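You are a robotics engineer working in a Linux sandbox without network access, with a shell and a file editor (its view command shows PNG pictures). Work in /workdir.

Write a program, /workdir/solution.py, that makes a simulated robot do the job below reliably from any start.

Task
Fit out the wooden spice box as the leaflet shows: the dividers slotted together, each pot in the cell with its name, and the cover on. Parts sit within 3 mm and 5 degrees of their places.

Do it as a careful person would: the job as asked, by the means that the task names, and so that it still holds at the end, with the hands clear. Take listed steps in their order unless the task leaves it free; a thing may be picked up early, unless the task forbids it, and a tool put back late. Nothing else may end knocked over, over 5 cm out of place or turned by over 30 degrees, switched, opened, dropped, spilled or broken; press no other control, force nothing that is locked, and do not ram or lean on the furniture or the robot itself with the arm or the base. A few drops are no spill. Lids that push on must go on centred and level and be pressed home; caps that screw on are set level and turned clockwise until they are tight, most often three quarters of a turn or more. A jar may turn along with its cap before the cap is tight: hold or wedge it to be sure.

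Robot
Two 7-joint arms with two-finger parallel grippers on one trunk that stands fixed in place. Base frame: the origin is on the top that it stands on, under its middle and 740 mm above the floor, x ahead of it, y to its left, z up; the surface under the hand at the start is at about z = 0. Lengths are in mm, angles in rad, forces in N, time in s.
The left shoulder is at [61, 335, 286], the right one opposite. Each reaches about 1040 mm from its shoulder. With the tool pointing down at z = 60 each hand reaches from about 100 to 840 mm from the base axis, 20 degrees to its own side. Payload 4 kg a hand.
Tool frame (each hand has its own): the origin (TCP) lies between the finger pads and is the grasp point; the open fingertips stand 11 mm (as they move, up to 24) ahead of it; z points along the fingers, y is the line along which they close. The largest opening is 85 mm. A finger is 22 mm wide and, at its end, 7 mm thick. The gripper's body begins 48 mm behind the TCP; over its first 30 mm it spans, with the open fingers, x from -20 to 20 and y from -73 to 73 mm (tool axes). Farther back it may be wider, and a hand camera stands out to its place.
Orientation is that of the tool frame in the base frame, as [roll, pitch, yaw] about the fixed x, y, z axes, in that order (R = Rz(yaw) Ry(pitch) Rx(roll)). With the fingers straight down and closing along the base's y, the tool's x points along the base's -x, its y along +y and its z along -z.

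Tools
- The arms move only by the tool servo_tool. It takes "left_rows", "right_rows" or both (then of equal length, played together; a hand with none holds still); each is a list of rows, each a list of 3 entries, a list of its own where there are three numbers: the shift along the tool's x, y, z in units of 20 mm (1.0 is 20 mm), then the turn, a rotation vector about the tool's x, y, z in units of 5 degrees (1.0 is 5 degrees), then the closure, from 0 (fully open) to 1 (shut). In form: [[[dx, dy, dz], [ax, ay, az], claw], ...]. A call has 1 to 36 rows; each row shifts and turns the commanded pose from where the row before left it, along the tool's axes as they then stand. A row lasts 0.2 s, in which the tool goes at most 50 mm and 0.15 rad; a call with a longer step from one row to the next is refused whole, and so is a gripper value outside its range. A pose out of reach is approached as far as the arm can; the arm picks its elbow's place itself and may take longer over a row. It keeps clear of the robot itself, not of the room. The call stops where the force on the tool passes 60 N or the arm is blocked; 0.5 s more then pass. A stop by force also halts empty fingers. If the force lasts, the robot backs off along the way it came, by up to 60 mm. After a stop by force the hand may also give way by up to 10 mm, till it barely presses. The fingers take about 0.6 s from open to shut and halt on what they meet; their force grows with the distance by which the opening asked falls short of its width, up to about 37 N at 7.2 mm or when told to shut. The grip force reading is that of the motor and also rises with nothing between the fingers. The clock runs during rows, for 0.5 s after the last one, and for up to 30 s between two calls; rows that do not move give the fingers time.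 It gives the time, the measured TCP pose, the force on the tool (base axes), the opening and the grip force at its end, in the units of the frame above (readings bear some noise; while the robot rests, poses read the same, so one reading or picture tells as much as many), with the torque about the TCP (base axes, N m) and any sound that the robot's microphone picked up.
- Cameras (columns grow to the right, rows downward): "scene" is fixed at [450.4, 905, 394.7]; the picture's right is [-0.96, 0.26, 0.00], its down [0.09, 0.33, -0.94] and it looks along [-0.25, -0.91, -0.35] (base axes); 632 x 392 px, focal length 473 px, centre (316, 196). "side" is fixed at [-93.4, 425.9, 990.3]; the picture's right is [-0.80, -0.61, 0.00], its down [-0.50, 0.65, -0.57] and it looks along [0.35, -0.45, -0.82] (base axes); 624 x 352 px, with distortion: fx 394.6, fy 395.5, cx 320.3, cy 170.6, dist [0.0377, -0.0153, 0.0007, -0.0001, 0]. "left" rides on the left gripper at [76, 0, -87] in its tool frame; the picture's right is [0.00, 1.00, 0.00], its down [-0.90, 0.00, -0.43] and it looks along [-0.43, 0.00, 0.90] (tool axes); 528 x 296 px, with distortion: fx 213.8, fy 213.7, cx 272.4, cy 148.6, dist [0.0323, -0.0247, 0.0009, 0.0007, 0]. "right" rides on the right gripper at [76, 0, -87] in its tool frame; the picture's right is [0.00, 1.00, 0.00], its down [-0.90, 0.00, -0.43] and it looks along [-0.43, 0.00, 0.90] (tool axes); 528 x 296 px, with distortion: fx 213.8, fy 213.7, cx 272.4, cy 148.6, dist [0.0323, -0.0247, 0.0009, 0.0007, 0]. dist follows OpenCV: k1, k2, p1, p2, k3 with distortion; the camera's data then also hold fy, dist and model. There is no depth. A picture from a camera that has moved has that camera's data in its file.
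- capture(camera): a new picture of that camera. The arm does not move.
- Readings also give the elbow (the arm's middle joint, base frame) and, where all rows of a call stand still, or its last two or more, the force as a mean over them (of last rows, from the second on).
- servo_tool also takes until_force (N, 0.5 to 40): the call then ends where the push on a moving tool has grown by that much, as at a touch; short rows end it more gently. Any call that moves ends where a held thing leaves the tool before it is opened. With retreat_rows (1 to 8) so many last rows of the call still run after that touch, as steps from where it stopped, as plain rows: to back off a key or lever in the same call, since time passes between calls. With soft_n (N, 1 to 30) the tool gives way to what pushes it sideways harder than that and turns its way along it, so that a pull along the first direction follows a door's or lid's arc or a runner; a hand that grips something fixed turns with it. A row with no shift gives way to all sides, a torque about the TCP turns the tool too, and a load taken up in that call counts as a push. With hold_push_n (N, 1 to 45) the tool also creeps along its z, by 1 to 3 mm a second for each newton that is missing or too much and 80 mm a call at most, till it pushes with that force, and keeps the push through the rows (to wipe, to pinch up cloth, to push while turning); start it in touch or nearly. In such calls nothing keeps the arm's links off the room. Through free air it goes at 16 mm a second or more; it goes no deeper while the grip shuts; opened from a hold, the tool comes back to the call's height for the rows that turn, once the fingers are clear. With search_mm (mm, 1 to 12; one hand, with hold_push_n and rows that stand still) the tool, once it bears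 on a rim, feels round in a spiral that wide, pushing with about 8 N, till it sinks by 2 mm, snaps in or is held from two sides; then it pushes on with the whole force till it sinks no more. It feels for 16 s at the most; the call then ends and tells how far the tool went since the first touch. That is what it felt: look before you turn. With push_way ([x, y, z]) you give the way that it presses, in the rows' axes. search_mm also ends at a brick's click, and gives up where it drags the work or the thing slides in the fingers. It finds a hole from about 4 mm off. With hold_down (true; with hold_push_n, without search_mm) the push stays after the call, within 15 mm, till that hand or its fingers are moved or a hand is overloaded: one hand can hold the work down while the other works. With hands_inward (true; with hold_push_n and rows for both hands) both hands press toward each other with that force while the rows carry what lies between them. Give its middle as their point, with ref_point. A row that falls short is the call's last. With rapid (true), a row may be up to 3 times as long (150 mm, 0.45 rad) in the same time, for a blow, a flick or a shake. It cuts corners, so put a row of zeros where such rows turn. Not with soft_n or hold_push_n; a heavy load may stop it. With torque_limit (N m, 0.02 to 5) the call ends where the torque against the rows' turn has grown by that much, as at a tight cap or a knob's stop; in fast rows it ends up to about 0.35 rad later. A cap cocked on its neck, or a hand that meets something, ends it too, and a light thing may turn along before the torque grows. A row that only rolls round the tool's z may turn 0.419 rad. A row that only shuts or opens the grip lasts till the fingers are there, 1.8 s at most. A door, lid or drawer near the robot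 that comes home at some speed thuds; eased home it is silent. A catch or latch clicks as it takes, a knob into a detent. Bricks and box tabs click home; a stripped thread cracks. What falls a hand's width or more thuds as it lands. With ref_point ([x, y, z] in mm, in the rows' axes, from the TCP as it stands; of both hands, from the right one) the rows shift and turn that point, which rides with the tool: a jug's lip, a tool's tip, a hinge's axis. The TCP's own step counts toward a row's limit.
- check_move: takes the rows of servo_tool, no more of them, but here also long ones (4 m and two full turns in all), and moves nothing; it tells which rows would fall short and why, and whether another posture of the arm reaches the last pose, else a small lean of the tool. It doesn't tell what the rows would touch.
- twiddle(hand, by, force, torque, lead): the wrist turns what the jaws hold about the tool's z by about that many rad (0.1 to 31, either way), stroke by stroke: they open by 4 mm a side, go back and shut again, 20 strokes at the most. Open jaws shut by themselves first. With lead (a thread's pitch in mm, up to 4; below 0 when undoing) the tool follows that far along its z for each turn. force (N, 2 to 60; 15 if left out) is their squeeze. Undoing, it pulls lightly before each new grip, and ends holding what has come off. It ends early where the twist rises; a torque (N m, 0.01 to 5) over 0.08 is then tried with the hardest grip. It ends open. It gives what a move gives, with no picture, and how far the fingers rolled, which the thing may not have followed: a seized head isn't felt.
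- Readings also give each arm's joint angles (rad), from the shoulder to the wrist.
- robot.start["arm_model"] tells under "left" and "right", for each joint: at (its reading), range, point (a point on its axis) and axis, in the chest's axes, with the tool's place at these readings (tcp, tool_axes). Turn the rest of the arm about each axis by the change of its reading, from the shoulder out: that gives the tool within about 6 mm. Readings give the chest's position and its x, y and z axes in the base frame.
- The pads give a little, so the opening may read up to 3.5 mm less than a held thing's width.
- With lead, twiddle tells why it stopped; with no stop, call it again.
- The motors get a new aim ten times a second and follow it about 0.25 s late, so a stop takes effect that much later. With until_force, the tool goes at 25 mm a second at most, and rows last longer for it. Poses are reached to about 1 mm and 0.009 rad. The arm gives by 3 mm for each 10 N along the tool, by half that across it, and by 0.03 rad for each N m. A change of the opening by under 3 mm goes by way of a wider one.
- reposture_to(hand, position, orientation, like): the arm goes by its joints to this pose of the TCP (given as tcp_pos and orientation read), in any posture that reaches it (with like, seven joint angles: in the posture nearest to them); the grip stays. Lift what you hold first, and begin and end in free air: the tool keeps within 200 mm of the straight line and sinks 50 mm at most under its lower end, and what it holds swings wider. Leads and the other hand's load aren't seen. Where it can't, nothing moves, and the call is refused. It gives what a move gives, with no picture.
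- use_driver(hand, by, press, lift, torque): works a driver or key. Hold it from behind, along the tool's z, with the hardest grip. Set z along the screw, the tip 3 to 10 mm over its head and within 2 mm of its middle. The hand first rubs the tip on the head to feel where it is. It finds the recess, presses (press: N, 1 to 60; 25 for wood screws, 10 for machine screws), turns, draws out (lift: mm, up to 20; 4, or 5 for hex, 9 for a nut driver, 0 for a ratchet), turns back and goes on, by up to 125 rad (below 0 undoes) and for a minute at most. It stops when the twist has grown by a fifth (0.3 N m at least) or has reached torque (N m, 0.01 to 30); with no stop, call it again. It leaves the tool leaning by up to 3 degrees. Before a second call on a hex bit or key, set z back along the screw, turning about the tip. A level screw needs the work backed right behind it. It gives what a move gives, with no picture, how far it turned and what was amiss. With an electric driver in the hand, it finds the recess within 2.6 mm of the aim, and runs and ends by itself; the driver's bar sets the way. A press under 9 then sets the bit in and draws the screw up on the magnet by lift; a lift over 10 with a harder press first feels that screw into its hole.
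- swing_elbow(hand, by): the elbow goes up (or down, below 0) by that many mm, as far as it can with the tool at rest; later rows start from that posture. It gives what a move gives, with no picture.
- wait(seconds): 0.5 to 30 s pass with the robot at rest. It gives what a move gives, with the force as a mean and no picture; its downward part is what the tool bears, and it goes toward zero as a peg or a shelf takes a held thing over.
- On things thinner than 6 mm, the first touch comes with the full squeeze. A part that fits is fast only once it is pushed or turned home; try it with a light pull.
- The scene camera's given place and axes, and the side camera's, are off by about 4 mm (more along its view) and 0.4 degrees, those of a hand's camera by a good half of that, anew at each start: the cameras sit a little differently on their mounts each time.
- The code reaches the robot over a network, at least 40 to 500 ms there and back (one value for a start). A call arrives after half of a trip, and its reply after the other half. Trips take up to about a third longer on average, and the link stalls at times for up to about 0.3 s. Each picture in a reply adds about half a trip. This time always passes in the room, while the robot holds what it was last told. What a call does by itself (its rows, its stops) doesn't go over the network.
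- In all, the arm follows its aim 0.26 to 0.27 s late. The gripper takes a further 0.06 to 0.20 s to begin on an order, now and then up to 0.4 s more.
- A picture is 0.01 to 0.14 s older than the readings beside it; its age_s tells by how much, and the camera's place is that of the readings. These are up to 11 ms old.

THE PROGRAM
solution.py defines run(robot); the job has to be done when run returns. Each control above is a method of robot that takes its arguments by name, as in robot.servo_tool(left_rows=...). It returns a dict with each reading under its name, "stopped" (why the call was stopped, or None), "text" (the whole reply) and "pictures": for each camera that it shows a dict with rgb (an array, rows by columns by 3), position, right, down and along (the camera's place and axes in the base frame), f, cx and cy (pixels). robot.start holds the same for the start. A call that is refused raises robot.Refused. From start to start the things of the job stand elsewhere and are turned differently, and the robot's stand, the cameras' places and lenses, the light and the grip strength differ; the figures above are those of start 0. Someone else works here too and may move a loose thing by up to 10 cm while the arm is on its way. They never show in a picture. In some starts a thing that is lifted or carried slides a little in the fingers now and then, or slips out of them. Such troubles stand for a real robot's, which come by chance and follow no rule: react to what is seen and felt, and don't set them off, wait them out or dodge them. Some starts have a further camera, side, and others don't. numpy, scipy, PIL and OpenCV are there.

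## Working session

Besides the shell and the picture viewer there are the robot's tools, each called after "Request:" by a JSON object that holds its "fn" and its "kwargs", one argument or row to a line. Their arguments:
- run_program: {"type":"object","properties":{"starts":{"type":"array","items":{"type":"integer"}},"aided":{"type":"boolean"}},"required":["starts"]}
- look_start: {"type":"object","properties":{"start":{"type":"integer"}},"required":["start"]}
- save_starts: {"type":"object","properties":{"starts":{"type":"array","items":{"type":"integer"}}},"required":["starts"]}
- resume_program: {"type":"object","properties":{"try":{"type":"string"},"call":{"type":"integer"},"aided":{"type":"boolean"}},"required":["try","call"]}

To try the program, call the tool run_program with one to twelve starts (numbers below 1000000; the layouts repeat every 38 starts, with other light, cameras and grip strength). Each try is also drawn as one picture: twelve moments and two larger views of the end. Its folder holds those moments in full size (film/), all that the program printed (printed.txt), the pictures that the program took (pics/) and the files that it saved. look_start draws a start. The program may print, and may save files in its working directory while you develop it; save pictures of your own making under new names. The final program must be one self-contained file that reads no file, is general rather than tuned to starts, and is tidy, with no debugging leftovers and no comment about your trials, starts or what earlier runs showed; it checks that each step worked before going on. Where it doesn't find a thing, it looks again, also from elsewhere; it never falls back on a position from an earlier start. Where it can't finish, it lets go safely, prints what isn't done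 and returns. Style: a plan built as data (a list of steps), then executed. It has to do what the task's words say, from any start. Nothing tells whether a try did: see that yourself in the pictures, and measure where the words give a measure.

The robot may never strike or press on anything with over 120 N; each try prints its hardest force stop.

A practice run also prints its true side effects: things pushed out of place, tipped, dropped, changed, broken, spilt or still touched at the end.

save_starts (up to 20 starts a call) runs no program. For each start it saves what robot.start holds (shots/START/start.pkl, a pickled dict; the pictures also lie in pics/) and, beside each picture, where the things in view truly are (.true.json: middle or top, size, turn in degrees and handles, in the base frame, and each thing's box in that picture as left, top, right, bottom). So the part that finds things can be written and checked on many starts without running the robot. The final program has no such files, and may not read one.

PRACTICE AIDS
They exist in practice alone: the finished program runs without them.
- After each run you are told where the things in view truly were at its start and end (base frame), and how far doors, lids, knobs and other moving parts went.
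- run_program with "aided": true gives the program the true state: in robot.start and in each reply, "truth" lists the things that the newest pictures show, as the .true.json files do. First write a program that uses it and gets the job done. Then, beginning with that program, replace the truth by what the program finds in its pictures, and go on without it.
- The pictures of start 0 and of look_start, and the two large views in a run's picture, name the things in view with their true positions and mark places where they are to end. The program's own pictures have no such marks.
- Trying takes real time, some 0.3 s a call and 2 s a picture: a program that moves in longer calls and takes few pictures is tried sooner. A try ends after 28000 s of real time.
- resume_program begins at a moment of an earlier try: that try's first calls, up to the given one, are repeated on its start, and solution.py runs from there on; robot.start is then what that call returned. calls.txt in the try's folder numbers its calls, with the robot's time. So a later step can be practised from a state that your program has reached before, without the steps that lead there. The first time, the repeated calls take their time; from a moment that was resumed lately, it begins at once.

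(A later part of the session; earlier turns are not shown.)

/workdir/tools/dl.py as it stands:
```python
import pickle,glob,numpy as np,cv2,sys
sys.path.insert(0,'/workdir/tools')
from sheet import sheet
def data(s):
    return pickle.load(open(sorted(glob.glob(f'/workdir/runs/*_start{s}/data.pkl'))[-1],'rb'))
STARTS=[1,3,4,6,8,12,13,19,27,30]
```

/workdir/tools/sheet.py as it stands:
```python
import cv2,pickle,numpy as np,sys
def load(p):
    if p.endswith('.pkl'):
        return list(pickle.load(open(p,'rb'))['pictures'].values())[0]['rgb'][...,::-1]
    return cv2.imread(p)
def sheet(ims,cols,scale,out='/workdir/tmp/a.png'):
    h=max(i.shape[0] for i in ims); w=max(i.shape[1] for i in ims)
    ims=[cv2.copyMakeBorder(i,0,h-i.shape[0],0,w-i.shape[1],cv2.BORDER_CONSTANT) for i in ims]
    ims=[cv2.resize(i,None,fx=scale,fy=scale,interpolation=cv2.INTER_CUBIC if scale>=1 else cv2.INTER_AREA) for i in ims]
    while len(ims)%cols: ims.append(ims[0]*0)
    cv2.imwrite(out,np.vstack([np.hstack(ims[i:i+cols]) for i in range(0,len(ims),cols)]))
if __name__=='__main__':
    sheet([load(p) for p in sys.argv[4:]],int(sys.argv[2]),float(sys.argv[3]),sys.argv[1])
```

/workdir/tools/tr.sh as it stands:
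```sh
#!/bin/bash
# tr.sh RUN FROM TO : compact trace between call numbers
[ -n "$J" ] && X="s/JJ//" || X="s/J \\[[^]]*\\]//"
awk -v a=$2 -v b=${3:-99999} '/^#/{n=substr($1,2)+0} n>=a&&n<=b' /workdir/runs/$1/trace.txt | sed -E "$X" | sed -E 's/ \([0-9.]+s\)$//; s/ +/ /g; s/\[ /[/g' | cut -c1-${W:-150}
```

```bash
cd /workdir; sed -n 340,660p src/f_job.py; cat src/dev_rec.py
```

```text
        spots, free = [], room > 50
        for wanted in (350, 450, 520, 560, 600, 640):
            if free.any():
                spots.append(points[free][(costs + 3 * np.abs(reach - wanted))[free].argmin()])
                free &= np.linalg.norm(points - spots[-1], axis=-1) > 90
        return [flat(*spot[:2], 0, yaw * DEG) for spot in spots for yaw in range(0, 360, 15)]

    def lying_spots(self, name, spots):
        """Poses in which a pot lies at one of these spots and can then be stood up at one of them."""
        arm, grips = self.arms["right"], grips_of(name, STEEP_LEANS)
        grips = grips[np.abs(grips[:, 1, 1]) > 0.99]
        standing = np.min([self.costs(arm, name, spot @ grips) for spot in spots], 0)
        lying = [spot @ shift(z=POT_RADIUS) @ turn(y=90 * DEG) @ shift(z=-POT_HEIGHT / 2) for spot in spots]
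        costs = np.array([(standing + self.costs(arm, name, pose @ grips)).min() for pose in lying])
        return [pose for pose, cost in zip(lying, costs) if cost < costs.min() + 3]

    def plan(self, step):
        """Arm, grip and goal for a step; a pot that can't go straight in is first stood or laid on the table."""
        name = step.name
        for least in (0, -6):                   # where there is no other way, a finger may brush past a neighbour
            choice = self.choose(name, [self.things["box"].pose @ place for place in step.places], least=least)
            if choice is None and name in CELLS:
                spots = self.free_spots(name)
                choice = (self.choose(name, spots, STEEP_LEANS, least)
                          or self.choose(name, self.lying_spots(name, spots), range(-150, 151, 15), least))
            if choice:
                return choice
        raise Trouble(f"no hand can move the {name}")

    # -- picking up --
    def pick_up(self, step):
        """Take a step's part; give the pose where it is to go."""
        name, seen = step.name, False
        thing, handling = self.things[name], HANDLING[KINDS[name]]
        for _ in range(6):
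            arm, grip, goal = self.plan(step)
            hover = thing.pose @ grip @ shift(z=-HOVER)
            if seen and arm is self.arm and arm.at(hover, 25, 20 * DEG):
                break
            self.use(arm)
            self.calibrate()
            arm.opening = handling.opening
            self.tried = thing.pose @ grip
            self.go(hover)
            self.find(name, arm.look())
            seen = True
        else:
            raise Trouble(f"no steady grip on the {name} was found")
        arm.slide(thing.pose @ grip @ shift(z=-NEAR))
        view = arm.look()
        for _ in range(3):
            if self.refine(name, view) < 0.3:
                raise Trouble(f"the {name} has moved")
            error = untwist(inverse(view.tool) @ thing.pose @ grip)
            if np.linalg.norm(error[:3]) < 2.2 and np.linalg.norm(error[3:5]) < 3 * DEG:
                break
            rows = int(np.linalg.norm(error[:3]) / 4) + 1
            if arm.send([error / rows] * rows + [np.zeros(6)], until_force=8):
                raise Trouble(f"the fingers met something at the {name}")
            view = arm.look()
        self.origin, self.grip = thing.pose, inverse(view.tool) @ thing.pose
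        if name in CELLS:
            self.grip = shift(y=-carry(inverse(view.tool), thing.middle)[1]) @ self.grip
        arm.set_opening(0)
        self.held = name
        self.placed.pop(name, None)
        arm.load = balls_round(Thing(thing.kind, self.grip))
        self.check_fingers()
        stopped = arm.step([0, 0, 30], rows=5, rest=0, until_force=20)
        self.check_fingers()
        if stopped:
            raise Trouble(f"the {name} doesn't come up freely")
        return goal

    def check_fingers(self):
        if self.held and not 0.4 < self.arm.gap / HANDLING[KINDS[self.held]].width < 1.8:
            raise Dropped(f"the {self.held} is not between the fingers")

    def check_hold(self, view):
        """See how the held part sits in the fingers; a pot mirrors too much for small changes to be believed."""
        self.check_fingers()
        thing, others, glassy = self.things[self.held], self.others(self.held), self.held in CELLS
        axes, before = view.tool @ shift(z=fingertip(self.arm.gap) - 8), view.tool @ self.grip
        centre, fits = carry(before, (thing.shape.low + thing.shape.high) / 2), []

        def attempt(slip, freedom, bonus):
            thing.pose = axes @ slip @ inverse(axes) @ before
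            share = fit(thing, [view], others, freedom, (7, 4, 2.5, 2), axes)
            colours = agreement(thing, view, others, centre) / 500 if glassy else 0
            fits.append((share + colours + bonus, share, thing.pose))
            return share

        if attempt(np.eye(4), IN_HAND / 1000, 0.42) < 0.45 if glassy else attempt(np.eye(4), IN_HAND, 0.1) < 0.65:
            for x, z, angle in SLIPS:
                attempt(shift(x, 0, z) @ turn(y=angle * DEG), IN_HAND, 0)
        thing.pose = max(fits, key=lambda entry: entry[0])[2]
        if max(share for _, share, _ in fits) < 0.33:
            raise Trouble(f"the {self.held} sits askew in the fingers")
        self.grip = inverse(view.tool) @ thing.pose

    # -- setting down --
    def line_up(self, place, height, tries=4):
        """Bring the held part to so high over its place in the box, by what the camera shows of both.

        Gives the height reached, or None if the part is too far off to be righted down there.
        """
        arm, thing = self.arm, self.things[self.held]
        foot = [0, 0, thing.shape.low[2]]
        for left in reversed(range(tries)):
            view = arm.look()
            self.check_hold(view)
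            if self.refine("box", view, least=0.6) < 0.25:
                return None
            goal = shift(z=height) @ self.things["box"].pose @ place
            rotation = untwist(goal @ inverse(thing.pose))[3:]
            coarse = 1.5 * DEG if thing.kind in CELLS else 0.62 * GRID_RAD
            rotation = np.round(rotation / GRID_RAD) * GRID_RAD * (np.abs(rotation) > coarse)
            turned = shift(*view.tool[:3, 3]) @ turn(*rotation) @ shift(*-view.tool[:3, 3]) @ thing.pose
            error = carry(goal, foot) - carry(turned, foot)
            if np.linalg.norm(rotation) > 6 * DEG or np.linalg.norm(error[:2]) > 10:
                return None
            if not left or (np.abs(error[:2]).max() < 0.62 * GRID_MM and not rotation.any()):
                return height - error[2]
            arm.step(np.round(error / GRID_MM) * GRID_MM, rotation, rows=1 + int(np.linalg.norm(rotation) / 0.05))

    def lower(self, height, handling):
        """Lower the held part from this height over its place; say whether it got there."""
        arm = self.arm
        arm.step([0, 0, 0], rest=2)
        level, free = arm.pose[2, 3] - height, arm.force
        for gate in handling.gates:
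            way = np.round(level + gate - arm.pose[2, 3])
            arm.step([0, 0, way], rows=int(abs(way) / 2) + 1, rest=3)
            if (arm.force - free)[2] > 2.5:
                return False
        if arm.pose[2, 3] - level > 10:
            way = np.round(level + 3 - arm.pose[2, 3])
            arm.step([0, 0, way], rows=int(-way / 2.5) + 1, rest=0, until_force=handling.press)
        way = int(level - 6 - arm.pose[2, 3])
        arm.step([0, 0, way], rows=max(abs(way), 1), rest=0, until_force=handling.press)
        return arm.pose[2, 3] - level < handling.slack

    def approach(self, place):
        """Carry the held part over its place in the box and down to where it is lined up."""
        arm, name, box = self.arm, self.held, self.things["box"]
        foot = (box.pose @ place)[2, 3] + self.things[name].shape.low[2]

        def over(height):
            return shift(z=height) @ box.pose @ place @ inverse(self.grip)

        for _ in range(3):
            self.tried = over(0)
            self.go(over(SAFE_Z + 15 - foot))
            view = arm.look()
            self.check_hold(view)
            self.find("box", view)
            if arm.at(over(SAFE_Z + 15 - foot), 20, 20 * DEG):
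                break
        else:
            raise Trouble(f"the {name} doesn't get over its place")
        arm.slide(over(SAFE_Z - 20 - foot))
        way = untwist(inverse(arm.pose) @ over(HANDLING[KINDS[name]].aim))
        if arm.send([way / 10] * 10 + [np.zeros(6)], until_force=6):
            self.check_fingers()
            return False
        return True

    def set_in(self, place):
        """Put the held part in its place in the box; if it meets something, try again a little to the side."""
        arm, handling, near = self.arm, HANDLING[KINDS[self.held]], False
        for x, y in ((0, 0), (0, 0), (0, 0), (0.8, 0), (-0.8, 0), (0, 0.8), (0, -0.8), (1.6, 0), (-1.6, 0)):
            near = near or self.approach(place)
            height = self.line_up(place @ shift(x, y), handling.aim) if near else None
            near, top = height is not None, arm.pose[2, 3]
            if near and self.lower(height, handling):
                self.let_go()
                return
            self.check_fingers()
            arm.step([0, 0, np.round(top - arm.pose[2, 3]) if near else 45], rows=4)
        raise Trouble(f"the {self.held} doesn't go in")

    def set_aside(self, goal):
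        """Put the held part down outside the box."""
        arm, thing = self.arm, self.things[self.held]
        self.go(shift(z=SAFE_Z) @ goal @ inverse(self.grip))
        try:
            self.check_hold(arm.look())
        except Dropped:
            raise
        except Trouble as trouble:
            print(trouble)
        arm.slide(shift(z=SAFE_Z - 15) @ goal @ inverse(self.grip))
        if not arm.step([0, 0, 30 - SAFE_Z], rows=12, rest=0, until_force=5):
            arm.step([0, 0, -24], rows=16, rest=0, until_force=5)
        thing.pose = arm.pose @ self.grip
        self.let_go()

    def let_go(self):
        arm, thing = self.arm, self.things[self.held]
        thing.pose = arm.pose @ self.grip
        arm.set_opening(HANDLING[thing.kind].opening)
        self.held, arm.load = None, np.zeros((0, 4))
        arm.follow([arm.pose, arm.pose @ shift(z=-NEAR), shift(z=35) @ arm.pose @ shift(z=-NEAR)], 0.5)

    def sits(self, step):
        """See whether a part is in one of its places, and note it if so; a near thing takes a second look."""
        name, thing, box = step.name, self.things[step.name], self.things["box"]
        place = min(step.places, key=lambda place: np.abs(box.pose @ place - thing.pose)[:3, :3].sum())
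        ends, offs = np.array([thing.shape.low, thing.shape.high, thing.shape.high * [1, -1, 1]]) * [1, 1, 0], []
        for again, strict in ((thing.kind in DIVIDER_HALF, 0.7), (True, 1.0)):
            view = self.look_again(thing.middle, 170) if again else self.arm.look()
            if name != "cover":
                self.find("box", view)
            if thing.kind in DIVIDER_HALF:
                thing.pose = box.pose @ place
                share = fit(thing, [view], self.others(name), IN_GUIDES, axes=thing.pose)
            else:
                share = self.refine(name, view, (6, 4, 2.5, 2))
            if name in CELLS:
                self.turn_to_label(thing, view)
            if share < 0.4:
                continue
            offs.append(untwist(inverse(box.pose @ place) @ thing.pose))
            off = twist(np.mean(offs, 0))
            if (np.hypot(*off[:2, 3]) < (4 if name == "cover" else 2.1 * strict)
                    and abs(yaw_of(off)) < 3.2 * DEG * strict and np.abs(carry(off, ends)[:, 2]).max() < 2.5):
                self.placed[name] = place @ off if name in CELLS else place
                return True
        return False

    def put(self, step):
        """One try at a step; say whether the part is in its place after it."""
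        goal = self.pick_up(step)
        place = inverse(self.things["box"].pose) @ goal
        if not any(np.allclose(place, other, atol=1e-3) for other in step.places):
            self.set_aside(goal)
            return False
        self.set_in(place)
        return self.sits(step)

    def recover(self):
        """After trouble: go up, and put back what is still in the hand."""
        arm = self.arm
        arm.step([0, 0, 0], rest=0)
        arm.step([0, 0, np.clip(SAFE_Z + 40 - arm.pose[2, 3], 0, 60)], rows=6)
        try:
            self.check_fingers()
            if self.held:
                self.set_aside(self.origin)
        except Dropped as dropped:
            print(dropped)
            self.things[self.held].pose = self.origin
            self.held, arm.load = None, np.zeros((0, 4))

    def carry_out(self, step, tries=8):
        """Do a step, starting afresh after trouble; say whether it is done."""
        for attempt in range(tries):
            try:
                if self.held or self.arm.pose[2, 3] < SAFE_Z:
                    self.recover()
                if not self.surveyed:
                    self.survey()
                if self.put(step):
                    return True
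            except (Trouble, self.robot.Refused) as trouble:
                print(f"{step.name}: {trouble}")
                if self.tried is not None and not isinstance(trouble, Dropped):
                    self.failed.append(self.tried)
                if type(trouble) is Lost or attempt % 3 == 2:
                    self.surveyed = False
        return False

    def stand_clear(self):
        try:
            if self.held:
                self.recover()
        except Trouble as trouble:
            print(trouble)
        try:
            self.go(PARKED[self.arm.side])
        except Trouble as trouble:
            print(trouble)


# ---------------------------------------------------------------------------------------------
# The plan: the parts in the leaflet's order, each with its possible poses in the box's frame
# ---------------------------------------------------------------------------------------------
Step = namedtuple("Step", "name places")


def either_way(x, y, z, yaw):
    return [flat(x, y, z, yaw), flat(x, y, z, yaw + np.pi)]


PLAN = [Step("long divider", either_way(0, 0, FLOOR_Z + DIVIDER_HEIGHT, 0)),
        Step("left divider", either_way(-CROSSING, 0, FLOOR_Z + DIVIDER_HEIGHT, np.pi / 2)),
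        Step("right divider", either_way(CROSSING, 0, FLOOR_Z + DIVIDER_HEIGHT, np.pi / 2)),
        *[Step(name, [flat(x, y, FLOOR_Z, 0)]) for name, (x, y) in CELLS.items()],
        Step("cover", either_way(0, 0, SHOULDER_Z, 0))]


def run(robot):
    job = Job(robot)
    job.rise()
    undone = list(PLAN)
    while undone and job.carry_out(undone[0]):
        print(f"The {undone.pop(0).name} is in its place.")
    job.stand_clear()
    if undone:
        print("Not done:", ", ".join(step.name for step in undone))


# ======================= development only =======================
import pickle, sys, time, traceback
np.set_printoptions(precision=1, suppress=True, linewidth=200)
_TR = None
_JOB = None
def _t(*a):
    if _TR is not None:
        print(*a, file=_TR, flush=True)
def _six(P):
    u = untwist(P); return np.r_[u[:3], u[3:] / DEG]
def _pv(P):
    return np.r_[P[:3, 3], yaw_of(P) / DEG, tilt_of(P) / DEG]
class Rec:
    def __init__(s, robot, out):
        s.robot, s.start, s.Refused, s.n, s.clock, s.out = robot, robot.start, robot.Refused, 0, 0, out
        if out: pickle.dump(('start', {}, robot.start, None), out)
    def __getattr__(s, name):
        def call(**k):
            s.n += 1
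            try:
                r = getattr(s.robot, name)(**k)
            except s.Refused as e:
                _t('#%d' % s.n, name, 'REFUSED', e)
                if s.out: pickle.dump((name, k, str(e), None), s.out)
                raise
            j = _JOB
            who = [f.name for f in traceback.extract_stack()[:-1] if f.name not in ('w', 'call', 'send', 'follow', 'look')][-3:]
            snap = dict(things={n: (t.kind, t.pose.copy()) for n, t in j.things.items()}, held=j.held, grip=j.grip, who=who,
                        placed=dict(j.placed), corr={a: j.arms[a].eye.correction for a in j.arms}) if name == 'capture' else None
            if s.out: pickle.dump((name, k, r, snap), s.out); s.out.flush()
            s.clock = r.get('clock', s.clock)
            side = k.get('hand') or k.get('camera') or ('left' if 'left_rows' in k else 'right')
            if name == 'capture':
                _t('#%d %.0fs PIC %s %s' % (s.n, s.clock, side, '>'.join(who)))
            else:
                rows = k.get(side + '_rows', [])
                _t('#%d %.0fs %s %s[%d]' % (s.n, s.clock, '>'.join(who), side[0], len(rows)), np.array(r[side + '_tcp_pos']), 'F', np.array(r[side + '_ft_force']),
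                   'gap %.1f' % r[side + '_finger_gap'], 'J', np.array(r[side + '_joint angles']), ('STOP ' + str(r['stopped'])) if r['stopped'] else '',
                   ' '.join(l for l in r['text'].split('\n') if 'sound' in l.lower() or 'heard' in l.lower()))
            return r
        return call
def _wrap(cls, name, show):
    f = getattr(cls, name)
    def w(s, *a, **k):
        t0 = time.process_time()
        try:
            r = f(s, *a, **k)
        except Trouble as e:
            _t('   !', name, type(e).__name__, e); raise
        _t('   ', name, show(s, r, *a), '(%.1fs)' % (time.process_time() - t0)); return r
    setattr(cls, name, w)
_wrap(Scene, 'refine', lambda s, r, n, *a: '%s %.2f %s' % (n, r, _pv(s.things[n].pose)))
_wrap(Scene, 'locate', lambda s, r, n, *a: '%s %s' % (n, _pv(s.things[n].pose)))
_cal = Scene.calibrate
def calibrate(s):
    was = s.arm.eye.calibrated; _cal(s)
    if not was: _t('    calibrated', s.arm.side, _six(s.arm.eye.correction))
Scene.calibrate = calibrate
_wrap(Scene, 'survey', lambda s, r: ''.join('\n        %s %s' % (n, _pv(t.pose)) for n, t in s.things.items()))
_wrap(Job, 'check_hold', lambda s, r, v: 'grip %s' % _six(s.grip @ DOWN))
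_wrap(Job, 'line_up', lambda s, r, p, *a: 'height %.1f err %s' % (r, _six(inverse(s.things['box'].pose @ p) @ s.things[s.held].pose)))
_wrap(Job, 'lower', lambda s, r, *a: r)
_wrap(Job, 'plan', lambda s, r, st: '%s %s tool %s lean %.0f' % (st.name, r[0].side, (s.things[st.name].pose @ r[1])[:3, 3], np.degrees(np.arccos(-(s.things[st.name].pose @ r[1])[2, 2]))))
_wrap(Job, 'sits', lambda s, r, st: '%s %s %s' % (st.name, r, min((_six(inverse(s.things['box'].pose @ p) @ s.things[st.name].pose) for p in st.places), key=np.linalg.norm)))
_init = Job.__init__
def _newinit(s, robot):
    global _JOB
    _JOB = s; _init(s, robot)
Job.__init__ = _newinit
_run = run
def run(robot, record=True):
    global _TR
    _TR = open('trace.txt', 'w') if record else sys.stdout
    rec = Rec(robot, open('rec.pkl', 'wb') if record else None)
    try:
        _run(rec)
    except Exception:
        _t(traceback.format_exc()); raise
    print('clock %.0f calls %d cpu %.0f' % (rec.clock, rec.n, time.process_time()))
```

```bash
cd /workdir; J=1 bash tools/tr.sh 015_start19 1 16; ls runs | tail -20
```

```text
#1 2s run>rise>go_home r[6] [402.3 -263.9 378.8] F [0.9 0.3 0.8] gap 85.2 J [-0.9 0.4 -1.4 1.5 0.3 1.6 2.6] 
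#2 13s rise>go_home>straighten r[0] [349.9 -524.3 429.7] F [-0.7 -0.2 -0.3] gap 85.2 J [-0.7 0.1 -0.1 1.4 0. 1.7 -1. ] 
#3 15s run>rise>go_home l[5] [405.8 276.5 381.4] F [-0.2 0.6 -0.3] gap 85.3 J [-0.8 0.2 -1.1 1.5 0.2 1.5 2.8] 
#4 22s rise>go_home>straighten l[0] [299.9 100.1 429.8] F [0.5 -1.1 0.7] gap 85.3 J [0.6 0.1 -0.2 1.4 0. 1.7 0.8] 
#5 24s survey>go>go l[3] [299.9 100.1 430. ] F [-0.4 -0.5 -0.6] gap 85.3 J [0.6 0. -0.2 1.4 0. 1.7 0.8] 
#6 24s PIC left run>carry_out>survey
#7 27s survey>go>go l[5] [298.6 171.6 441.5] F [0. -0.4 0.1] gap 85.3 J [0.6 0.1 -0.2 1.4 0.3 1.9 0.8] 
#8 27s PIC left run>carry_out>survey
#9 31s use>go>go l[14] [440.5 -45.4 700.1] F [0.4 0.5 1.3] gap 85.3 J [0.6 -0. -0.2 1.1 -0. 1. 0. ] 
#10 34s survey>go>go r[9] [349.2 -222.7 430.3] F [0.7 -0.3 -0.2] gap 85.2 J [-0.2 0. -0.5 1.5 0. 1.7 -1.9] 
#11 34s PIC right run>carry_out>survey
#12 38s go>go>straighten r[0] [349.3 -223.1 430.4] F [0.4 -0.5 0.6] gap 85.2 J [-0.2 0. -0.5 1.5 0. 1.7 -1.9] 
#13 42s survey>go>go r[13] [362.1 -591.3 436.1] F [-0.4 -0.5 -0.8] gap 85.2 J [-0.9 0.4 -0.1 1. -0.2 2. -0.8] STOP stopped in row 13 (right hand): the
#14 44s survey>go>go r[5] [349. -525.3 428.7] F [0.3 -0.6 -0.6] gap 85.2 J [-0.7 0.1 -0.2 1.4 0. 1.7 -1. ] 
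#15 44s PIC right run>carry_out>survey
Traceback (most recent call last):
 File "solution.py", line 1791, in run
 _run(rec)
 ~~~~^^^^^
 File "solution.py", line 1709, in run
 while undone and job.carry_out(undone[0]):
 ~~~~~~~~~~~~~^^^^^^^^^^^
 File "solution.py", line 1665, in carry_out
 self.survey()
 ~~~~~~~~~~~^^
 File "solution.py", line 1762, in w
 r = f(s, *a, **k)
 File "solution.py", line 1227, in survey
 self.take_stock(views)
 ~~~~~~~~~~~~~~~^^^^^^^
 File "solution.py", line 1264, in take_stock
 self.take_stock_of_pots(views, pot_places(self.table, found.values()))
 ~~~~~~~~~~~~~~~~~~~~~~~^^^^^^^^^^^^^^^^^^^^^^^^^^^^^^^^^^^^^^^^^^^^^^^
 File "solution.py", line 1270, in take_stock_of_pots
 places = [place for place in places if min(solid(np.r_[place, 40]) for solid in self.fixed) > 15]
 ~~~^^^^^^^^^^^^^^^^^^^^^^^^^^^^^^^^^^^^^^^^^^^^^^^^^
 File "solution.py", line 1270, in <genexpr>
 places = [place for place in places if min(solid(np.r_[place, 40]) for solid in self.fixed) > 15]
 ~~~~~^^^^^^^^^^^^^^^^^^
 File "solution.py", line 275, in distance
 return self.shape.distance(carry(inverse(self.pose), points))
 ~~~~~~~~~~~~~~~~~~~^^^^^^^^^^^^^^^^^^^^^^^^^^^^^^^^^^^
 File "solution.py", line 206, in distance
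 rough[rough < 70] = beyond(over).min(-1)
 ~~~~~^^^^^^^^^^^^
TypeError: 'numpy.float64' object does not support item assignment

009_start30
009_start6
009_start8
010_start2
010_start7
011_start2
011_start7
012_start2
012_start4
013_start13
013_start19
013_start27
013_start6
014_start6
015_start13
015_start19
015_start3
015_start32
015_start8
015_start9
```

```bash
cd /workdir; grep -h "STOP" runs/015_*/trace.txt | cut -c1-400; ls runs/015_start19 runs/015_start19/film; cat runs/015_start19/printed.txt | head; python3 - <<'E'
import pickle
f=open('runs/015_start19/rec.pkl','rb')
n=0
while True:
    try: c=pickle.load(f)
    except EOFError: break
    if n in (12,13,14): print(n,c[0],c[2]['text'][:900]); print()
    n+=1
E
```

```text
#13 42s survey>go>go r[13] [ 362.1 -591.3  436.1] F [-0.4 -0.5 -0.8] gap 85.2 J [-0.9  0.4 -0.1  1.  -0.2  2.  -0.8] STOP stopped in row 13 (right hand): the arm was blocked (forearm on something outside); the commanded pose is now the measured one 
runs/015_start19:
calls.txt
film
film.png
pics
printed.txt
rec.pkl
solution.py
trace.txt

runs/015_start19/film:
00_0s.png
01_14s.png
02_14s.png
03_23s.png
04_23s.png
05_32s.png
06_32s.png
07_38s.png
08_38s.png
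09_44s.png
10_44s.png
11_45s.png
the right arm was stopped: stopped in row 13 (right hand): the arm was blocked (forearm on something outside); the commanded pose is now the measured one
Traceback (most recent call last):
  File "solution.py", line 1791, in run
    _run(rec)
    ~~~~^^^^^
  File "solution.py", line 1709, in run
12 reposture_to clock: 37.6
left_tcp_pos: [440.2, -45.3, 699.3]
left_orientation: [3.136, -1.051, -0.782]
left_ft_force: [-0.4, -0.6, -0.3]
left_wrist_torque: [0.02, 0.0, 0.01]
left_finger_gap: 85.3
left_grasp_force: 0.1
left_joint angles: [0.559, -0.024, -0.195, 1.108, -0.038, 1.007, 0.03]
left_elbow: [50.6, 341.1, 707.0]
right_tcp_pos: [349.3, -223.1, 430.4]
right_orientation: [-3.141, 0.002, -1.576]
right_ft_force: [0.4, -0.5, 0.6]
right_wrist_torque: [0.01, 0.0, -0.01]
right_finger_gap: 85.2
right_grasp_force: 0.0
right_joint angles: [-0.19, 0.005, -0.538, 1.459, 0.002, 1.677, -1.922]
right_elbow: [58.1, -335.3, 707.3]
chest position: [-0.1, 0.1, 285.8]
chest axes: [[1.0, 0.0, 0.0], [0.0, 1.0, 0.0], [0.0, 0.0, 1.0]]

13 servo_tool clock: 41.9
left_tcp_pos: [440.2, -45.3, 699.2]
left_orientation: [3.136, -1.051, -0.782]
left_ft_force: [0.0, -0.5, -0.9]
left_wrist_torque: [0.04, 0.03, 0.03]
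left_finger_gap: 85.3
left_grasp_force: 0.1
left_joint angles: [0.559, -0.024, -0.195, 1.108, -0.038, 1.007, 0.031]
left_elbow: [50.6, 341.1, 707.0]
right_tcp_pos: [362.1, -591.3, 436.1]
right_orientation: [-3.14, 0.354, -1.56]
right_ft_force: [-0.4, -0.5, -0.8]
right_wrist_torque: [0.07, -0.04, 0.01]
right_finger_gap: 85.2
right_grasp_force: 0.0
right_joint angles: [-0.946, 0.414, -0.106, 0.984, -0.209, 2.005, -0.782]
right_elbow: [153.2, -467.9, 669.4]
right joints allow a turn about the tool's z of: [2.443, -4.363]
the right forearm leant on something, up to 72 N
chest position: [-0.1, 0.1, 285.8]
chest axes: [[1.0, 0.0, -0.0001], [0.0, 1.0, -0.0001], [0.0001, 0.0001, 1.0]]
stops so far: 1
stopped in row 13 (right hand): the a

14 servo_tool clock: 44.0
left_tcp_pos: [440.2, -45.3, 699.2]
left_orientation: [3.136, -1.051, -0.782]
left_ft_force: [-1.0, -0.3, 0.2]
left_wrist_torque: [0.02, -0.03, 0.0]
left_finger_gap: 85.3
left_grasp_force: 0.1
left_joint angles: [0.559, -0.024, -0.195, 1.108, -0.038, 1.007, 0.03]
left_elbow: [50.6, 341.1, 707.0]
right_tcp_pos: [349.0, -525.3, 428.7]
right_orientation: [3.142, 0.005, -1.567]
right_ft_force: [0.3, -0.6, -0.6]
right_wrist_torque: [0.0, -0.02, -0.01]
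right_finger_gap: 85.2
right_grasp_force: 0.1
right_joint angles: [-0.74, 0.094, -0.157, 1.372, 0.01, 1.681, -0.984]
right_elbow: [85.4, -361.3, 702.2]
right joints allow a turn about the tool's z of: [2.094, -4.014]
the right forearm leant on something, up to 5 N
chest position: [-0.1, 0.1, 285.8]
chest axes: [[1.0, 0.0, 0.0], [0.0, 1.0, 0.0], [0.0, 0.0, 1.0]]
stops so far: 1
```

Request:
{"fn": "look_start", "kwargs": {
  "start": 19
}}

```text
clock: 0.0
left_tcp_pos: [474.6, 264.9, 309.5]
left_orientation: [3.14, 0.0, 3.142]
left_ft_force: [0.1, -0.1, 0.4]
left_wrist_torque: [-0.03, 0.01, -0.02]
left_finger_gap: 85.3
left_grasp_force: 0.1
left_joint angles: [-0.522, 0.445, -1.026, 1.504, 0.382, 1.408, 2.618]
left_elbow: [209.0, 427.7, 669.3]
right_tcp_pos: [481.1, -252.8, 263.1]
right_orientation: [3.141, 0.0, -3.141]
right_ft_force: [0.2, -0.7, 0.7]
right_wrist_torque: [-0.02, 0.0, -0.06]
right_finger_gap: 85.2
right_grasp_force: 0.0
right_joint angles: [-0.557, 0.609, -1.222, 1.585, 0.581, 1.361, 2.41]
right_elbow: [255.9, -462.1, 632.3]
chest position: [-0.1, 0.1, 285.8]
chest axes: [[1.0, 0.0, 0.0], [0.0, 1.0, 0.0], [0.0, 0.0, 1.0]]
pictures: runs/016_start19/pics/000_scene.png, runs/016_start19/pics/000_right.png, runs/016_start19/pics/000_left.png, runs/016_start19/pics/000_side.png
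```

View /workdir/runs/015_start19/film/09_44s.png

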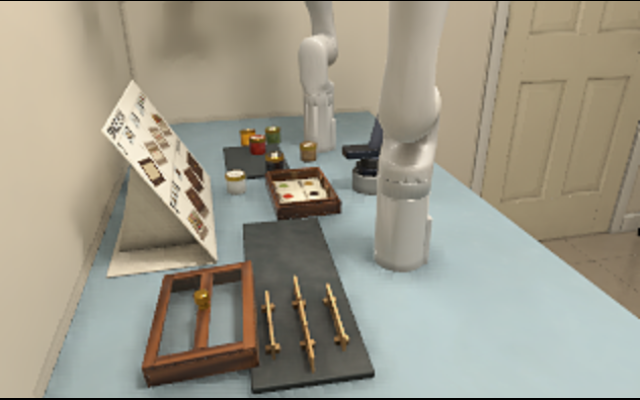

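View /workdir/runs/016_start19/pics/000_scene.png

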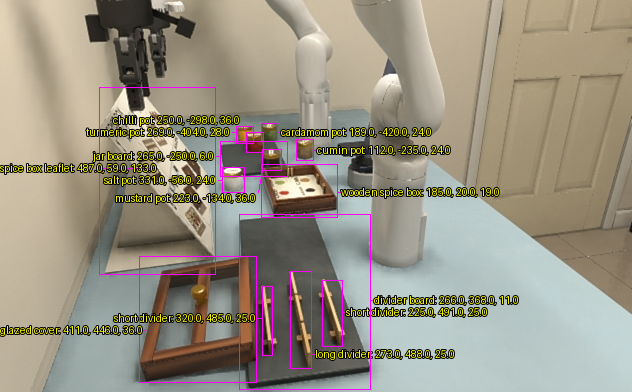

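```bash
cd /workdir; ls shots | tr '\n' ' '; ls shots/19 shots/19/pics; cat tools/lib.py | head -60; sed -n 1,228p src/d_search.py
```

```text
0 1 10 11 12 13 14 15 16 17 18 19 2 20 21 22 23 24 25 26 27 28 29 3 30 31 32 33 34 35 36 37 4 5 6 7 8 9 shots/19:
pics
start.pkl

shots/19/pics:
000_left.json
000_left.png
000_left.true.json
000_right.json
000_right.png
000_right.true.json
000_scene.json
000_scene.png
000_scene.true.json
000_side.json
000_side.png
000_side.true.json
import sys; sys.path.insert(0,'/workdir/tools')
from dl import *
import glob as _g
for _f in sorted(_g.glob('/workdir/src/[a-z]_*.py')): exec(compile(open(_f).read(),_f,'exec'))
np.set_printoptions(precision=2,suppress=True,linewidth=200)
def views(s):
    d=data(s); E={'left':Eye(),'right':Eye()}; out=[]
    for l in d['log']:
        v=View(l['pic'],E[l['side']],l['pose'],l['gap']); v.tag=l['tag']; v.side=l['side']; v.raw=l['pic']['rgb']; out.append(v)
    return out,d['truth']
def tpose(t): return flat(t['centre'][0],t['centre'][1],t['foot_top_z'][0],t['yaw']*DEG)
def show(v,k=1.0): return np.clip(v.rgb[...,::-1]*k,0,255).astype(np.uint8)
def pixel_rays(v,step=1):
    h,w=v.free.shape; uv=grid(np.arange(0,h,step),np.arange(0,w,step))[:,::-1].astype(np.float64)
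    K=np.array([[v.focal[0],0,v.centre[0]],[0,v.focal[1],v.centre[1]],[0,0,1]])
    xy=cv2.undistortPoints(uv[:,None],K,np.array(v.lens,float))[:,0]
    return np.c_[xy,np.ones(len(xy))]@v.camera[:3,:3].T
KIND={'wooden spice box':'box','glazed cover':'cover','long divider':'long','short divider':'short',**{n+' pot':n for n in CELLS}}
def true_things(T):
    out=[]
    for t in T:
        if t['name'] in KIND:
            k=KIND[t['name']]; P=tpose(t)
            if k in('long','short'): P=P@shift(z=26)
            if k=='cover': P[2,3]=t['centre'][2]-29.5
            th=Thing(k,P); th.t=t; out.append(th)
    return out
def overlay(v,things,others=(),k=3,reach=2.5,crop=True,pad=12):
    im=cv2.resize(show(v,1.2),None,fx=k,fy=k,interpolation=cv2.INTER_CUBIC); allp=[]
    for th in things:
        P,A,m,w=find_edges(v,th,[o for o in list(others)+list(things) if o is not th],reach)
        if not len(P): continue
        uv=(v.project(P)[0]+.5)*k-.5; q=(v.project(P+m[:,None]*A/(A*A).sum(1)[:,None])[0]+.5)*k-.5; allp.append(uv)
        for a,b,ww,mm in zip(uv,q,w,m):
            c=(255,0,0) if ww<=.06 else (0,255,0) if abs(mm)<1 else (0,0,255)
            cv2.circle(im,tuple((a*16).astype(int)),14,c,-1,cv2.LINE_AA,4)
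            if ww>.06: cv2.line(im,tuple((a*16).astype(int)),tuple((b*16).astype(int)),c,1,cv2.LINE_AA,4)
    if crop and allp:
        a=np.vstack(allp); lo=np.maximum(a.min(0)-pad*k,0).astype(int); hi=(a.max(0)+pad*k).astype(int); im=im[lo[1]:hi[1],lo[0]:hi[0]]
    return im
def pv(P): return np.r_[P[:3,3],yaw_of(P)/DEG,tilt_of(P)/DEG]
def calibrated(s):
    vs,T=views(s); th=true_things(T); box=[t for t in th if t.kind=='box'][0]
    bv=[v for v in vs if v.tag=='box']; e=bv[0].eye
    fit(box,bv,calibrate=e,reaches=(8,6,4,2.5)); fit(box,bv+[v for v in vs if v.side=='right' and v.tag!='box'],[t for t in th if t is not box],calibrate=e,reaches=(3,2,2))
    return vs,T,th,box
def cached(s):
    vs,T=views(s); vs[0].eye.correction=pickle.load(open('/workdir/tmp/cal.pkl','rb'))[s]; return vs,T,true_things(T)
def xviews(pat,eye):
    out=[]
    for f in sorted(glob.glob(pat)):
        d=pickle.load(open(f,'rb')); side,p=list(d['pictures'].items())[0]
        C=np.eye(4); C[:3,:3]=Rotation.from_matrix(np.array([p['right'],p['down'],p['along']]).T).as_matrix(); C[:3,3]=p['position']
        M=shift(75.7,.2,-87.1)@turn(y=-25.45*DEG)@turn(z=90*DEG)
        v=View(p,eye,C@inverse(M),85); v.raw=p['rgb']; out.append(v)
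    return out
def regress(pairs,minn=25):
    """pairs: (thing, view, others). Offsets of straight edges grouped by symmetry."""
    R={}
    for t,v,oth in pairs:
# ---------------------------------------------------------------------------------------------
# Searching: a pattern is a list of (material, points) that is slid over the table
# ---------------------------------------------------------------------------------------------
UNSEEN = 0.25                                   # what a place counts for where no picture shows it
SKY = np.array([0.0, 0.0, 1e4])


class Chart:
    """What some views show of a square grid of places round a centre, at any height."""

    def __init__(self, views, centre, half, cell):
        self.views, self.cell, self.maps = views, cell, {}
        self.xs, self.ys = (c + np.arange(-h, h + cell / 2, cell) for c, h in zip(centre, np.broadcast_to(half, 2)))
        self.places = grid(self.xs, self.ys).reshape(len(self.xs), len(self.ys), 2)

    def map(self, material, z):
        """How much each place at about this height looks like a material; nearer views count more."""
        z = round(z / self.cell / 1.5) * self.cell * 1.5
        if (material, z) not in self.maps:
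            points = np.dstack([self.places, np.full(self.places.shape[:2], z)])
            total, weights = np.full(points.shape[:2], 1e-3 * UNSEEN), 1e-3
            for view in self.views:
                like, seen = view.sample(view.looks_like(material), points)
                weight = seen * 300 ** 2 / ((points - view.origin) ** 2).sum(-1)
                total, weights = total + weight * like, weights + weight
            self.maps[material, z] = (total / weights).astype(np.float32)
        return self.maps[material, z]

    def mean(self, material, points):
        """For each place, the mean of a map over points given from that place."""
        steps = np.round(points[:, :2] / self.cell).astype(int)
        rim, (rows, columns) = np.abs(steps).max() + 1, self.places.shape[:2]
        total, padded = np.zeros((rows, columns), np.float32), {}
        for (i, j), z in zip(steps + rim, points[:, 2]):
            plain = self.map(material, z)
            if id(plain) not in padded:
                padded[id(plain)] = np.pad(plain, rim, constant_values=UNSEEN)
            total += padded[id(plain)][i:i + rows, j:j + columns]
        return total / len(points)

    def score(self, pattern):
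        """From 0 to 1 for each place; a pattern scores well only where all of its parts show."""
        return np.exp(np.mean([np.log(self.mean(*part) + 0.03) for part in pattern], 0))

    def best(self, pattern, yaws):
        """The best score of a pattern at any of these yaws, and the level pose that has it."""
        found = []
        for yaw in yaws:
            score = self.score([(material, carry(turn(z=yaw), points)) for material, points in pattern])
            found.append((score.max(), flat(*self.places.reshape(-1, 2)[score.argmax()], 0, yaw)))
        return max(found, key=lambda entry: entry[0])


def pattern_of(things, eye=SKY, count=40, margin=(16, 22)):
    """Some points of each material that the things show to an eye, and of the ground round them."""
    corners = np.vstack([carry(t.pose, grid(*np.c_[t.shape.low, t.shape.high])) for t in things])
    low, high = corners.min(0) - 25, corners.max(0) + 25
    xs, ys = np.arange(low[0], high[0], 1.5), np.arange(low[1], high[1], 1.5)
    level = grid(xs, ys, [(low[2] + high[2]) / 2])
    depth, material, _, owner = cast(things, eye, level - eye)
    points = np.where(owner[:, None] < 0, level, eye + np.minimum(depth, 9)[:, None] * (level - eye))
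    outside = 1.5 * cv2.distanceTransform((owner < 0).reshape(len(xs), -1).astype(np.uint8), cv2.DIST_L2, 3).ravel()
    parts = [("ground", (outside > margin[0]) & (outside < margin[1]))]
    for number in np.unique(material[owner >= 0]):
        area = ((material == number) & (owner >= 0)).reshape(len(xs), -1).astype(np.uint8)
        inside = cv2.distanceTransform(area, cv2.DIST_L2, 3).ravel()
        parts.append((MATERIALS[number], inside >= min(0.5 * inside.max(), 4)))
    pick = np.random.default_rng(0).permutation
    return [(name, points[pick(np.flatnonzero(where))[:count]]) for name, where in parts if where.sum() > 30]


COVER_PATTERN = pattern_of([Thing("cover", shift(z=COVER_REST))])


def divider_pattern(kind, top):
    half, middle = DIVIDER_HALF[kind], top - DIVIDER_HEIGHT / 2
    along = np.linspace(6 - half, half - 6, 12)
    parts = [("beech", grid(along, [0], [top, middle])), ("ground", grid(along, [-20, 20], [middle]))]
    for end in (-1, 1):
        parts.append(("beech", grid(end * (half - np.array([5, 12])), [0], [top, middle])))
        parts.append(("ground", grid(end * (half + np.array([8, 16])), [0], [top, top - DIVIDER_HEIGHT])))
    return parts


def leaflet_pattern():
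    """The foot of the leaflet, in a frame in the middle of its front edge, with y pointing back."""
    along, slope = np.linspace(-200, 200, 15), np.tan(LEAFLET_LEAN)
    parts = [("paper", grid(along, [6], [6 / slope])), ("ground", grid(along, [-10], [0]))]
    for end in (-1, 1):
        parts.append(("stuff", np.array([(end * x, slope * z, z) for x in (195, 203) for z in (8, 25, 45)])))
        parts.append(("ground", grid(end * np.array([220, 228]), [0, 8, 16], [0])))
    return parts


def back_wall(chart, foot):
    """The direction and distance of the line where the table ends behind the leaflet."""
    ground = cv2.erode((chart.map("ground", 0) > 0.8).astype(np.uint8), np.ones((5, 5), np.uint8))
    places = chart.places[ground > 0]
    places = places[(places - foot[:2, 3]) @ foot[:2, 1] < 330]
    ways = [(foot @ turn(z=angle))[:3, 1] for angle in np.arange(-8, 8.1, 0.5) * DEG]
    way = min(ways, key=lambda way: np.percentile(places @ way[:2], 99.9) - np.mean(places @ way[:2]))
    return way, np.percentile(places @ way[:2], 99.9)


# ---------------------------------------------------------------------------------------------
# Pots, which may stand, lean or lie
# ---------------------------------------------------------------------------------------------
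def ring(radius, z, count=16):
    angles = np.arange(count) * 2 * np.pi / count
    return np.c_[radius * np.cos(angles), radius * np.sin(angles), np.full(count, z)]


ANY_POT = [("stuff", np.vstack([ring(8, 30, 4), ring(17, 30, 8)])), ("stuff", ring(12, 42, 8)),
           ("brass", np.vstack([ring(22, 45), ring(22, 33), ring(12, 45, 8)])),
           ("ground", ring(42, 30)), ("ground", ring(48, 30))]


def pot_places(chart, others):
    """Places that look like a pot and are not taken by other things, the likeliest first."""
    score = chart.score(ANY_POT)
    peaks = (score == maximum_filter(score, int(44 / chart.cell))) & (score > 0.45)
    peaks &= chart.mean("stuff", ring(10, 30)) > 0.6
    places = chart.places[peaks][np.argsort(-score[peaks])]
    for thing in others:
        local = carry(inverse(thing.pose), np.c_[places, np.full(len(places), thing.middle[2])])
        places = places[np.maximum(thing.shape.low - local, local - thing.shape.high).max(-1) > 8]
    return places


def spice_scores(pose, views):
    """For each spice, the share of a pot at this pose that has its colour; glare passes for salt."""
    shares = []
    for view in views:
        points = dict(pattern_of([Thing("salt", pose)], view.origin, count=200)).get("salt", pose[None, :3, 3])
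        rgb, seen = view.sample(view.rgb, points)
        if seen.mean() > 0.5:
            shares.append([likeness(tones(rgb[seen]), name).mean() * (0.4 if name == "salt" else 1) for name in CELLS])
    return dict(zip(CELLS, np.mean(shares or [np.zeros(len(CELLS))], 0)))


def agreement(thing, view, others, centre):
    """Over how many square mm round a point the colours suit a thing that stands as given."""
    points = carry(view.camera, carry(inverse(view.camera), centre) + grid(*[np.arange(-55, 55, 1.5)] * 2, [0]))
    material = cast([thing, *others], view.origin, points - view.origin)[1]
    rgb, seen = view.sample(view.rgb, points)
    tone, material = tones(rgb[seen]), material[seen]
    ground = background(tone)
    return np.where(material == 0, ground, (1 - ground + likeness(tone, material)) / 2).sum() * 1.5 ** 2


def resting(pot, eye, grounds):
    """Poses much like the pot's, along the same line of sight, in which it stands or lies flat."""
    quarters = np.round(tilt_of(pot.pose) / (90 * DEG))
    if abs(tilt_of(pot.pose) - quarters * 90 * DEG) > 12 * DEG:
        return []
    way = np.arctan2(pot.pose[1, 2], pot.pose[0, 2]) if quarters == 1 else yaw_of(pot.pose)
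    sight = (pot.middle - eye) / (pot.middle - eye)[2]
    return [flat(*eye + sight * (ground + (POT_RADIUS if quarters == 1 else POT_HEIGHT / 2) - eye[2]), way)
            @ turn(y=quarters * 90 * DEG) @ shift(z=-POT_HEIGHT / 2) for ground in grounds]


def fit_pot(kind, guesses, view, others, reaches=(10, 7, 4, 2.5, 2)):
    """The pot that fits a view best from some guessed poses, and the share of its edges that were found."""
    centre = carry(guesses[0], [0, 0, POT_HEIGHT / 2])
    boxed = any(t.kind == "box" and (np.abs(carry(inverse(t.pose), centre))[:2] < BOX_INNER).all() for t in others)
    grounds, found = [FLOOR_Z] if boxed else [0, BOARD_Z], []

    def attempt(pose, freedom, bonus):
        pot = Thing(kind, pose)
        share = fit(pot, [view], others, freedom, reaches)
        tilt = tilt_of(pot.pose)
        foot = pot.middle[2] - POT_RADIUS * np.sin(tilt) - POT_HEIGHT / 2 * abs(np.cos(tilt))
        adrift = abs(foot - np.clip(foot, min(grounds), max(grounds)))
        found.append((agreement(pot, view, others, centre) + 500 * share + bonus - 25 * adrift, pot, share))

    for pose in guesses:
        attempt(pose, ANYHOW, 0)
    for start in (Thing(kind, guesses[0]), max(found, key=lambda entry: entry[0])[1]):
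        for pose in resting(start, view.origin, grounds):
            attempt(pose, ON_TABLE, 70)
    return max(found, key=lambda entry: entry[0])[1:]


def find_pot(view, place, others, name=None):
    """The pot within a finger's width of a place, and the share of its edges that were found."""
    chart = Chart([view], place, 64, 2.0)
    near = np.linalg.norm(chart.places - place, axis=-1) < 24
    guesses = []
    for tilt, count in ((0, 1), (20, 8), (90, 16), (180, 1)):
        for way in np.arange(count) * 2 * np.pi / count:
            pose = flat(0, 0, 30, way) @ turn(y=tilt * DEG) @ shift(z=-POT_HEIGHT / 2)
            pattern = pattern_of([Thing("salt", pose)], view.origin - [*place, 0], margin=(3, 7))
            score = near * chart.score([("stuff" if material == "salt" else material, points)
                                        for material, points in pattern])
            guesses.append((score.max(), shift(*chart.places.reshape(-1, 2)[score.argmax()]) @ pose))
    likeliest = sorted(guesses, key=lambda guess: -guess[0])[:4]
    scores = spice_scores(likeliest[0][1], [view])
    return fit_pot(name or max(scores, key=scores.get), [pose for _, pose in guesses[:1] + likeliest], view, others)


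def label_image(name):
    """The label on a lid at two pixels a mm: white paper, with the name in black."""
    ink = np.zeros((120, 700), np.uint8)
    cv2.putText(ink, name.upper(), (20, 90), cv2.FONT_HERSHEY_DUPLEX, 2.5, 255, 7)
    x, y, width, height = cv2.boundingRect(ink)
    scale = min(62 / width, 14 / height)
    size = 2 * np.round(np.array([width, height]) * scale / 2).astype(int)
    ink = cv2.resize(ink[y:y + height, x:x + width], size, interpolation=cv2.INTER_AREA)
    return 1 - np.pad(ink, [[(18 - size[1]) // 2] * 2, [(70 - size[0]) // 2] * 2]).astype(np.float32) / 255


def read_label(pot, views):
    """How far the lettering is turned from the pot's x axis, and how clearly it reads."""
    label = label_image(pot.kind)
    lid = np.pad(np.pad(label, 2, constant_values=1), [[5, 5], [0, 0]], constant_values=float(pot.kind == "salt"))
    points = grid(np.arange(9.75, -10, -0.5), np.arange(-20.25, 20.5, 0.5), [POT_HEIGHT])[:, [1, 0, 2]]
    angles = np.arange(0, 360, 1.5) * DEG
    turned = np.array([carry(pot.pose @ turn(z=angle), points) for angle in angles])
    scores = np.zeros(len(angles))
    for view in views:
        patches = view.sample(view.rgb, turned)[0][..., 2].reshape(len(angles), 40, -1)
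        for template in (label, lid):
            template = cv2.GaussianBlur(template, (0, 0), 1.2)
            top, left = (np.subtract(patches.shape[1:], template.shape) // 2 - 3)
            scores += [cv2.matchTemplate(patch[top:-top, left:-left], template, cv2.TM_CCOEFF_NORMED).max()
                       for patch in patches]
    best = scores.argmax()
    return angles[best], scores[best] / (2 * len(views))
```

```bash
cd /workdir; python3 - <<'E'
import cv2, numpy as np
ims=[]
for s in range(38):
    im=cv2.imread(f'shots/{s}/pics/000_scene.png'); im=cv2.resize(im,(272,168),interpolation=cv2.INTER_AREA)
    cv2.putText(im,str(s),(4,20),0,0.7,(0,0,255),2); ims.append(im)
ims+= [np.zeros_like(ims[0])]*4
cv2.imwrite('tmp/o.png',np.vstack([np.hstack(ims[i*7:i*7+7]) for i in range(6)]))
E
cat tools/dl.py; ls runs | head -60 | tr '\n' ' '
```

```text
import pickle,glob,numpy as np,cv2,sys
sys.path.insert(0,'/workdir/tools')
from sheet import sheet
def data(s):
    return pickle.load(open(sorted(glob.glob(f'/workdir/runs/*_start{s}/data.pkl'))[-1],'rb'))
STARTS=[1,3,4,6,8,12,13,19,27,30]
003_start2 004_start0 005_start2 006_start2 007_start2 008_start13 008_start4 009_start1 009_start12 009_start19 009_start27 009_start3 009_start30 009_start6 009_start8 010_start2 010_start7 011_start2 011_start7 012_start2 012_start4 013_start13 013_start19 013_start27 013_start6 014_start6 015_start13 015_start19 015_start3 015_start32 015_start8 015_start9 016_start19 
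```

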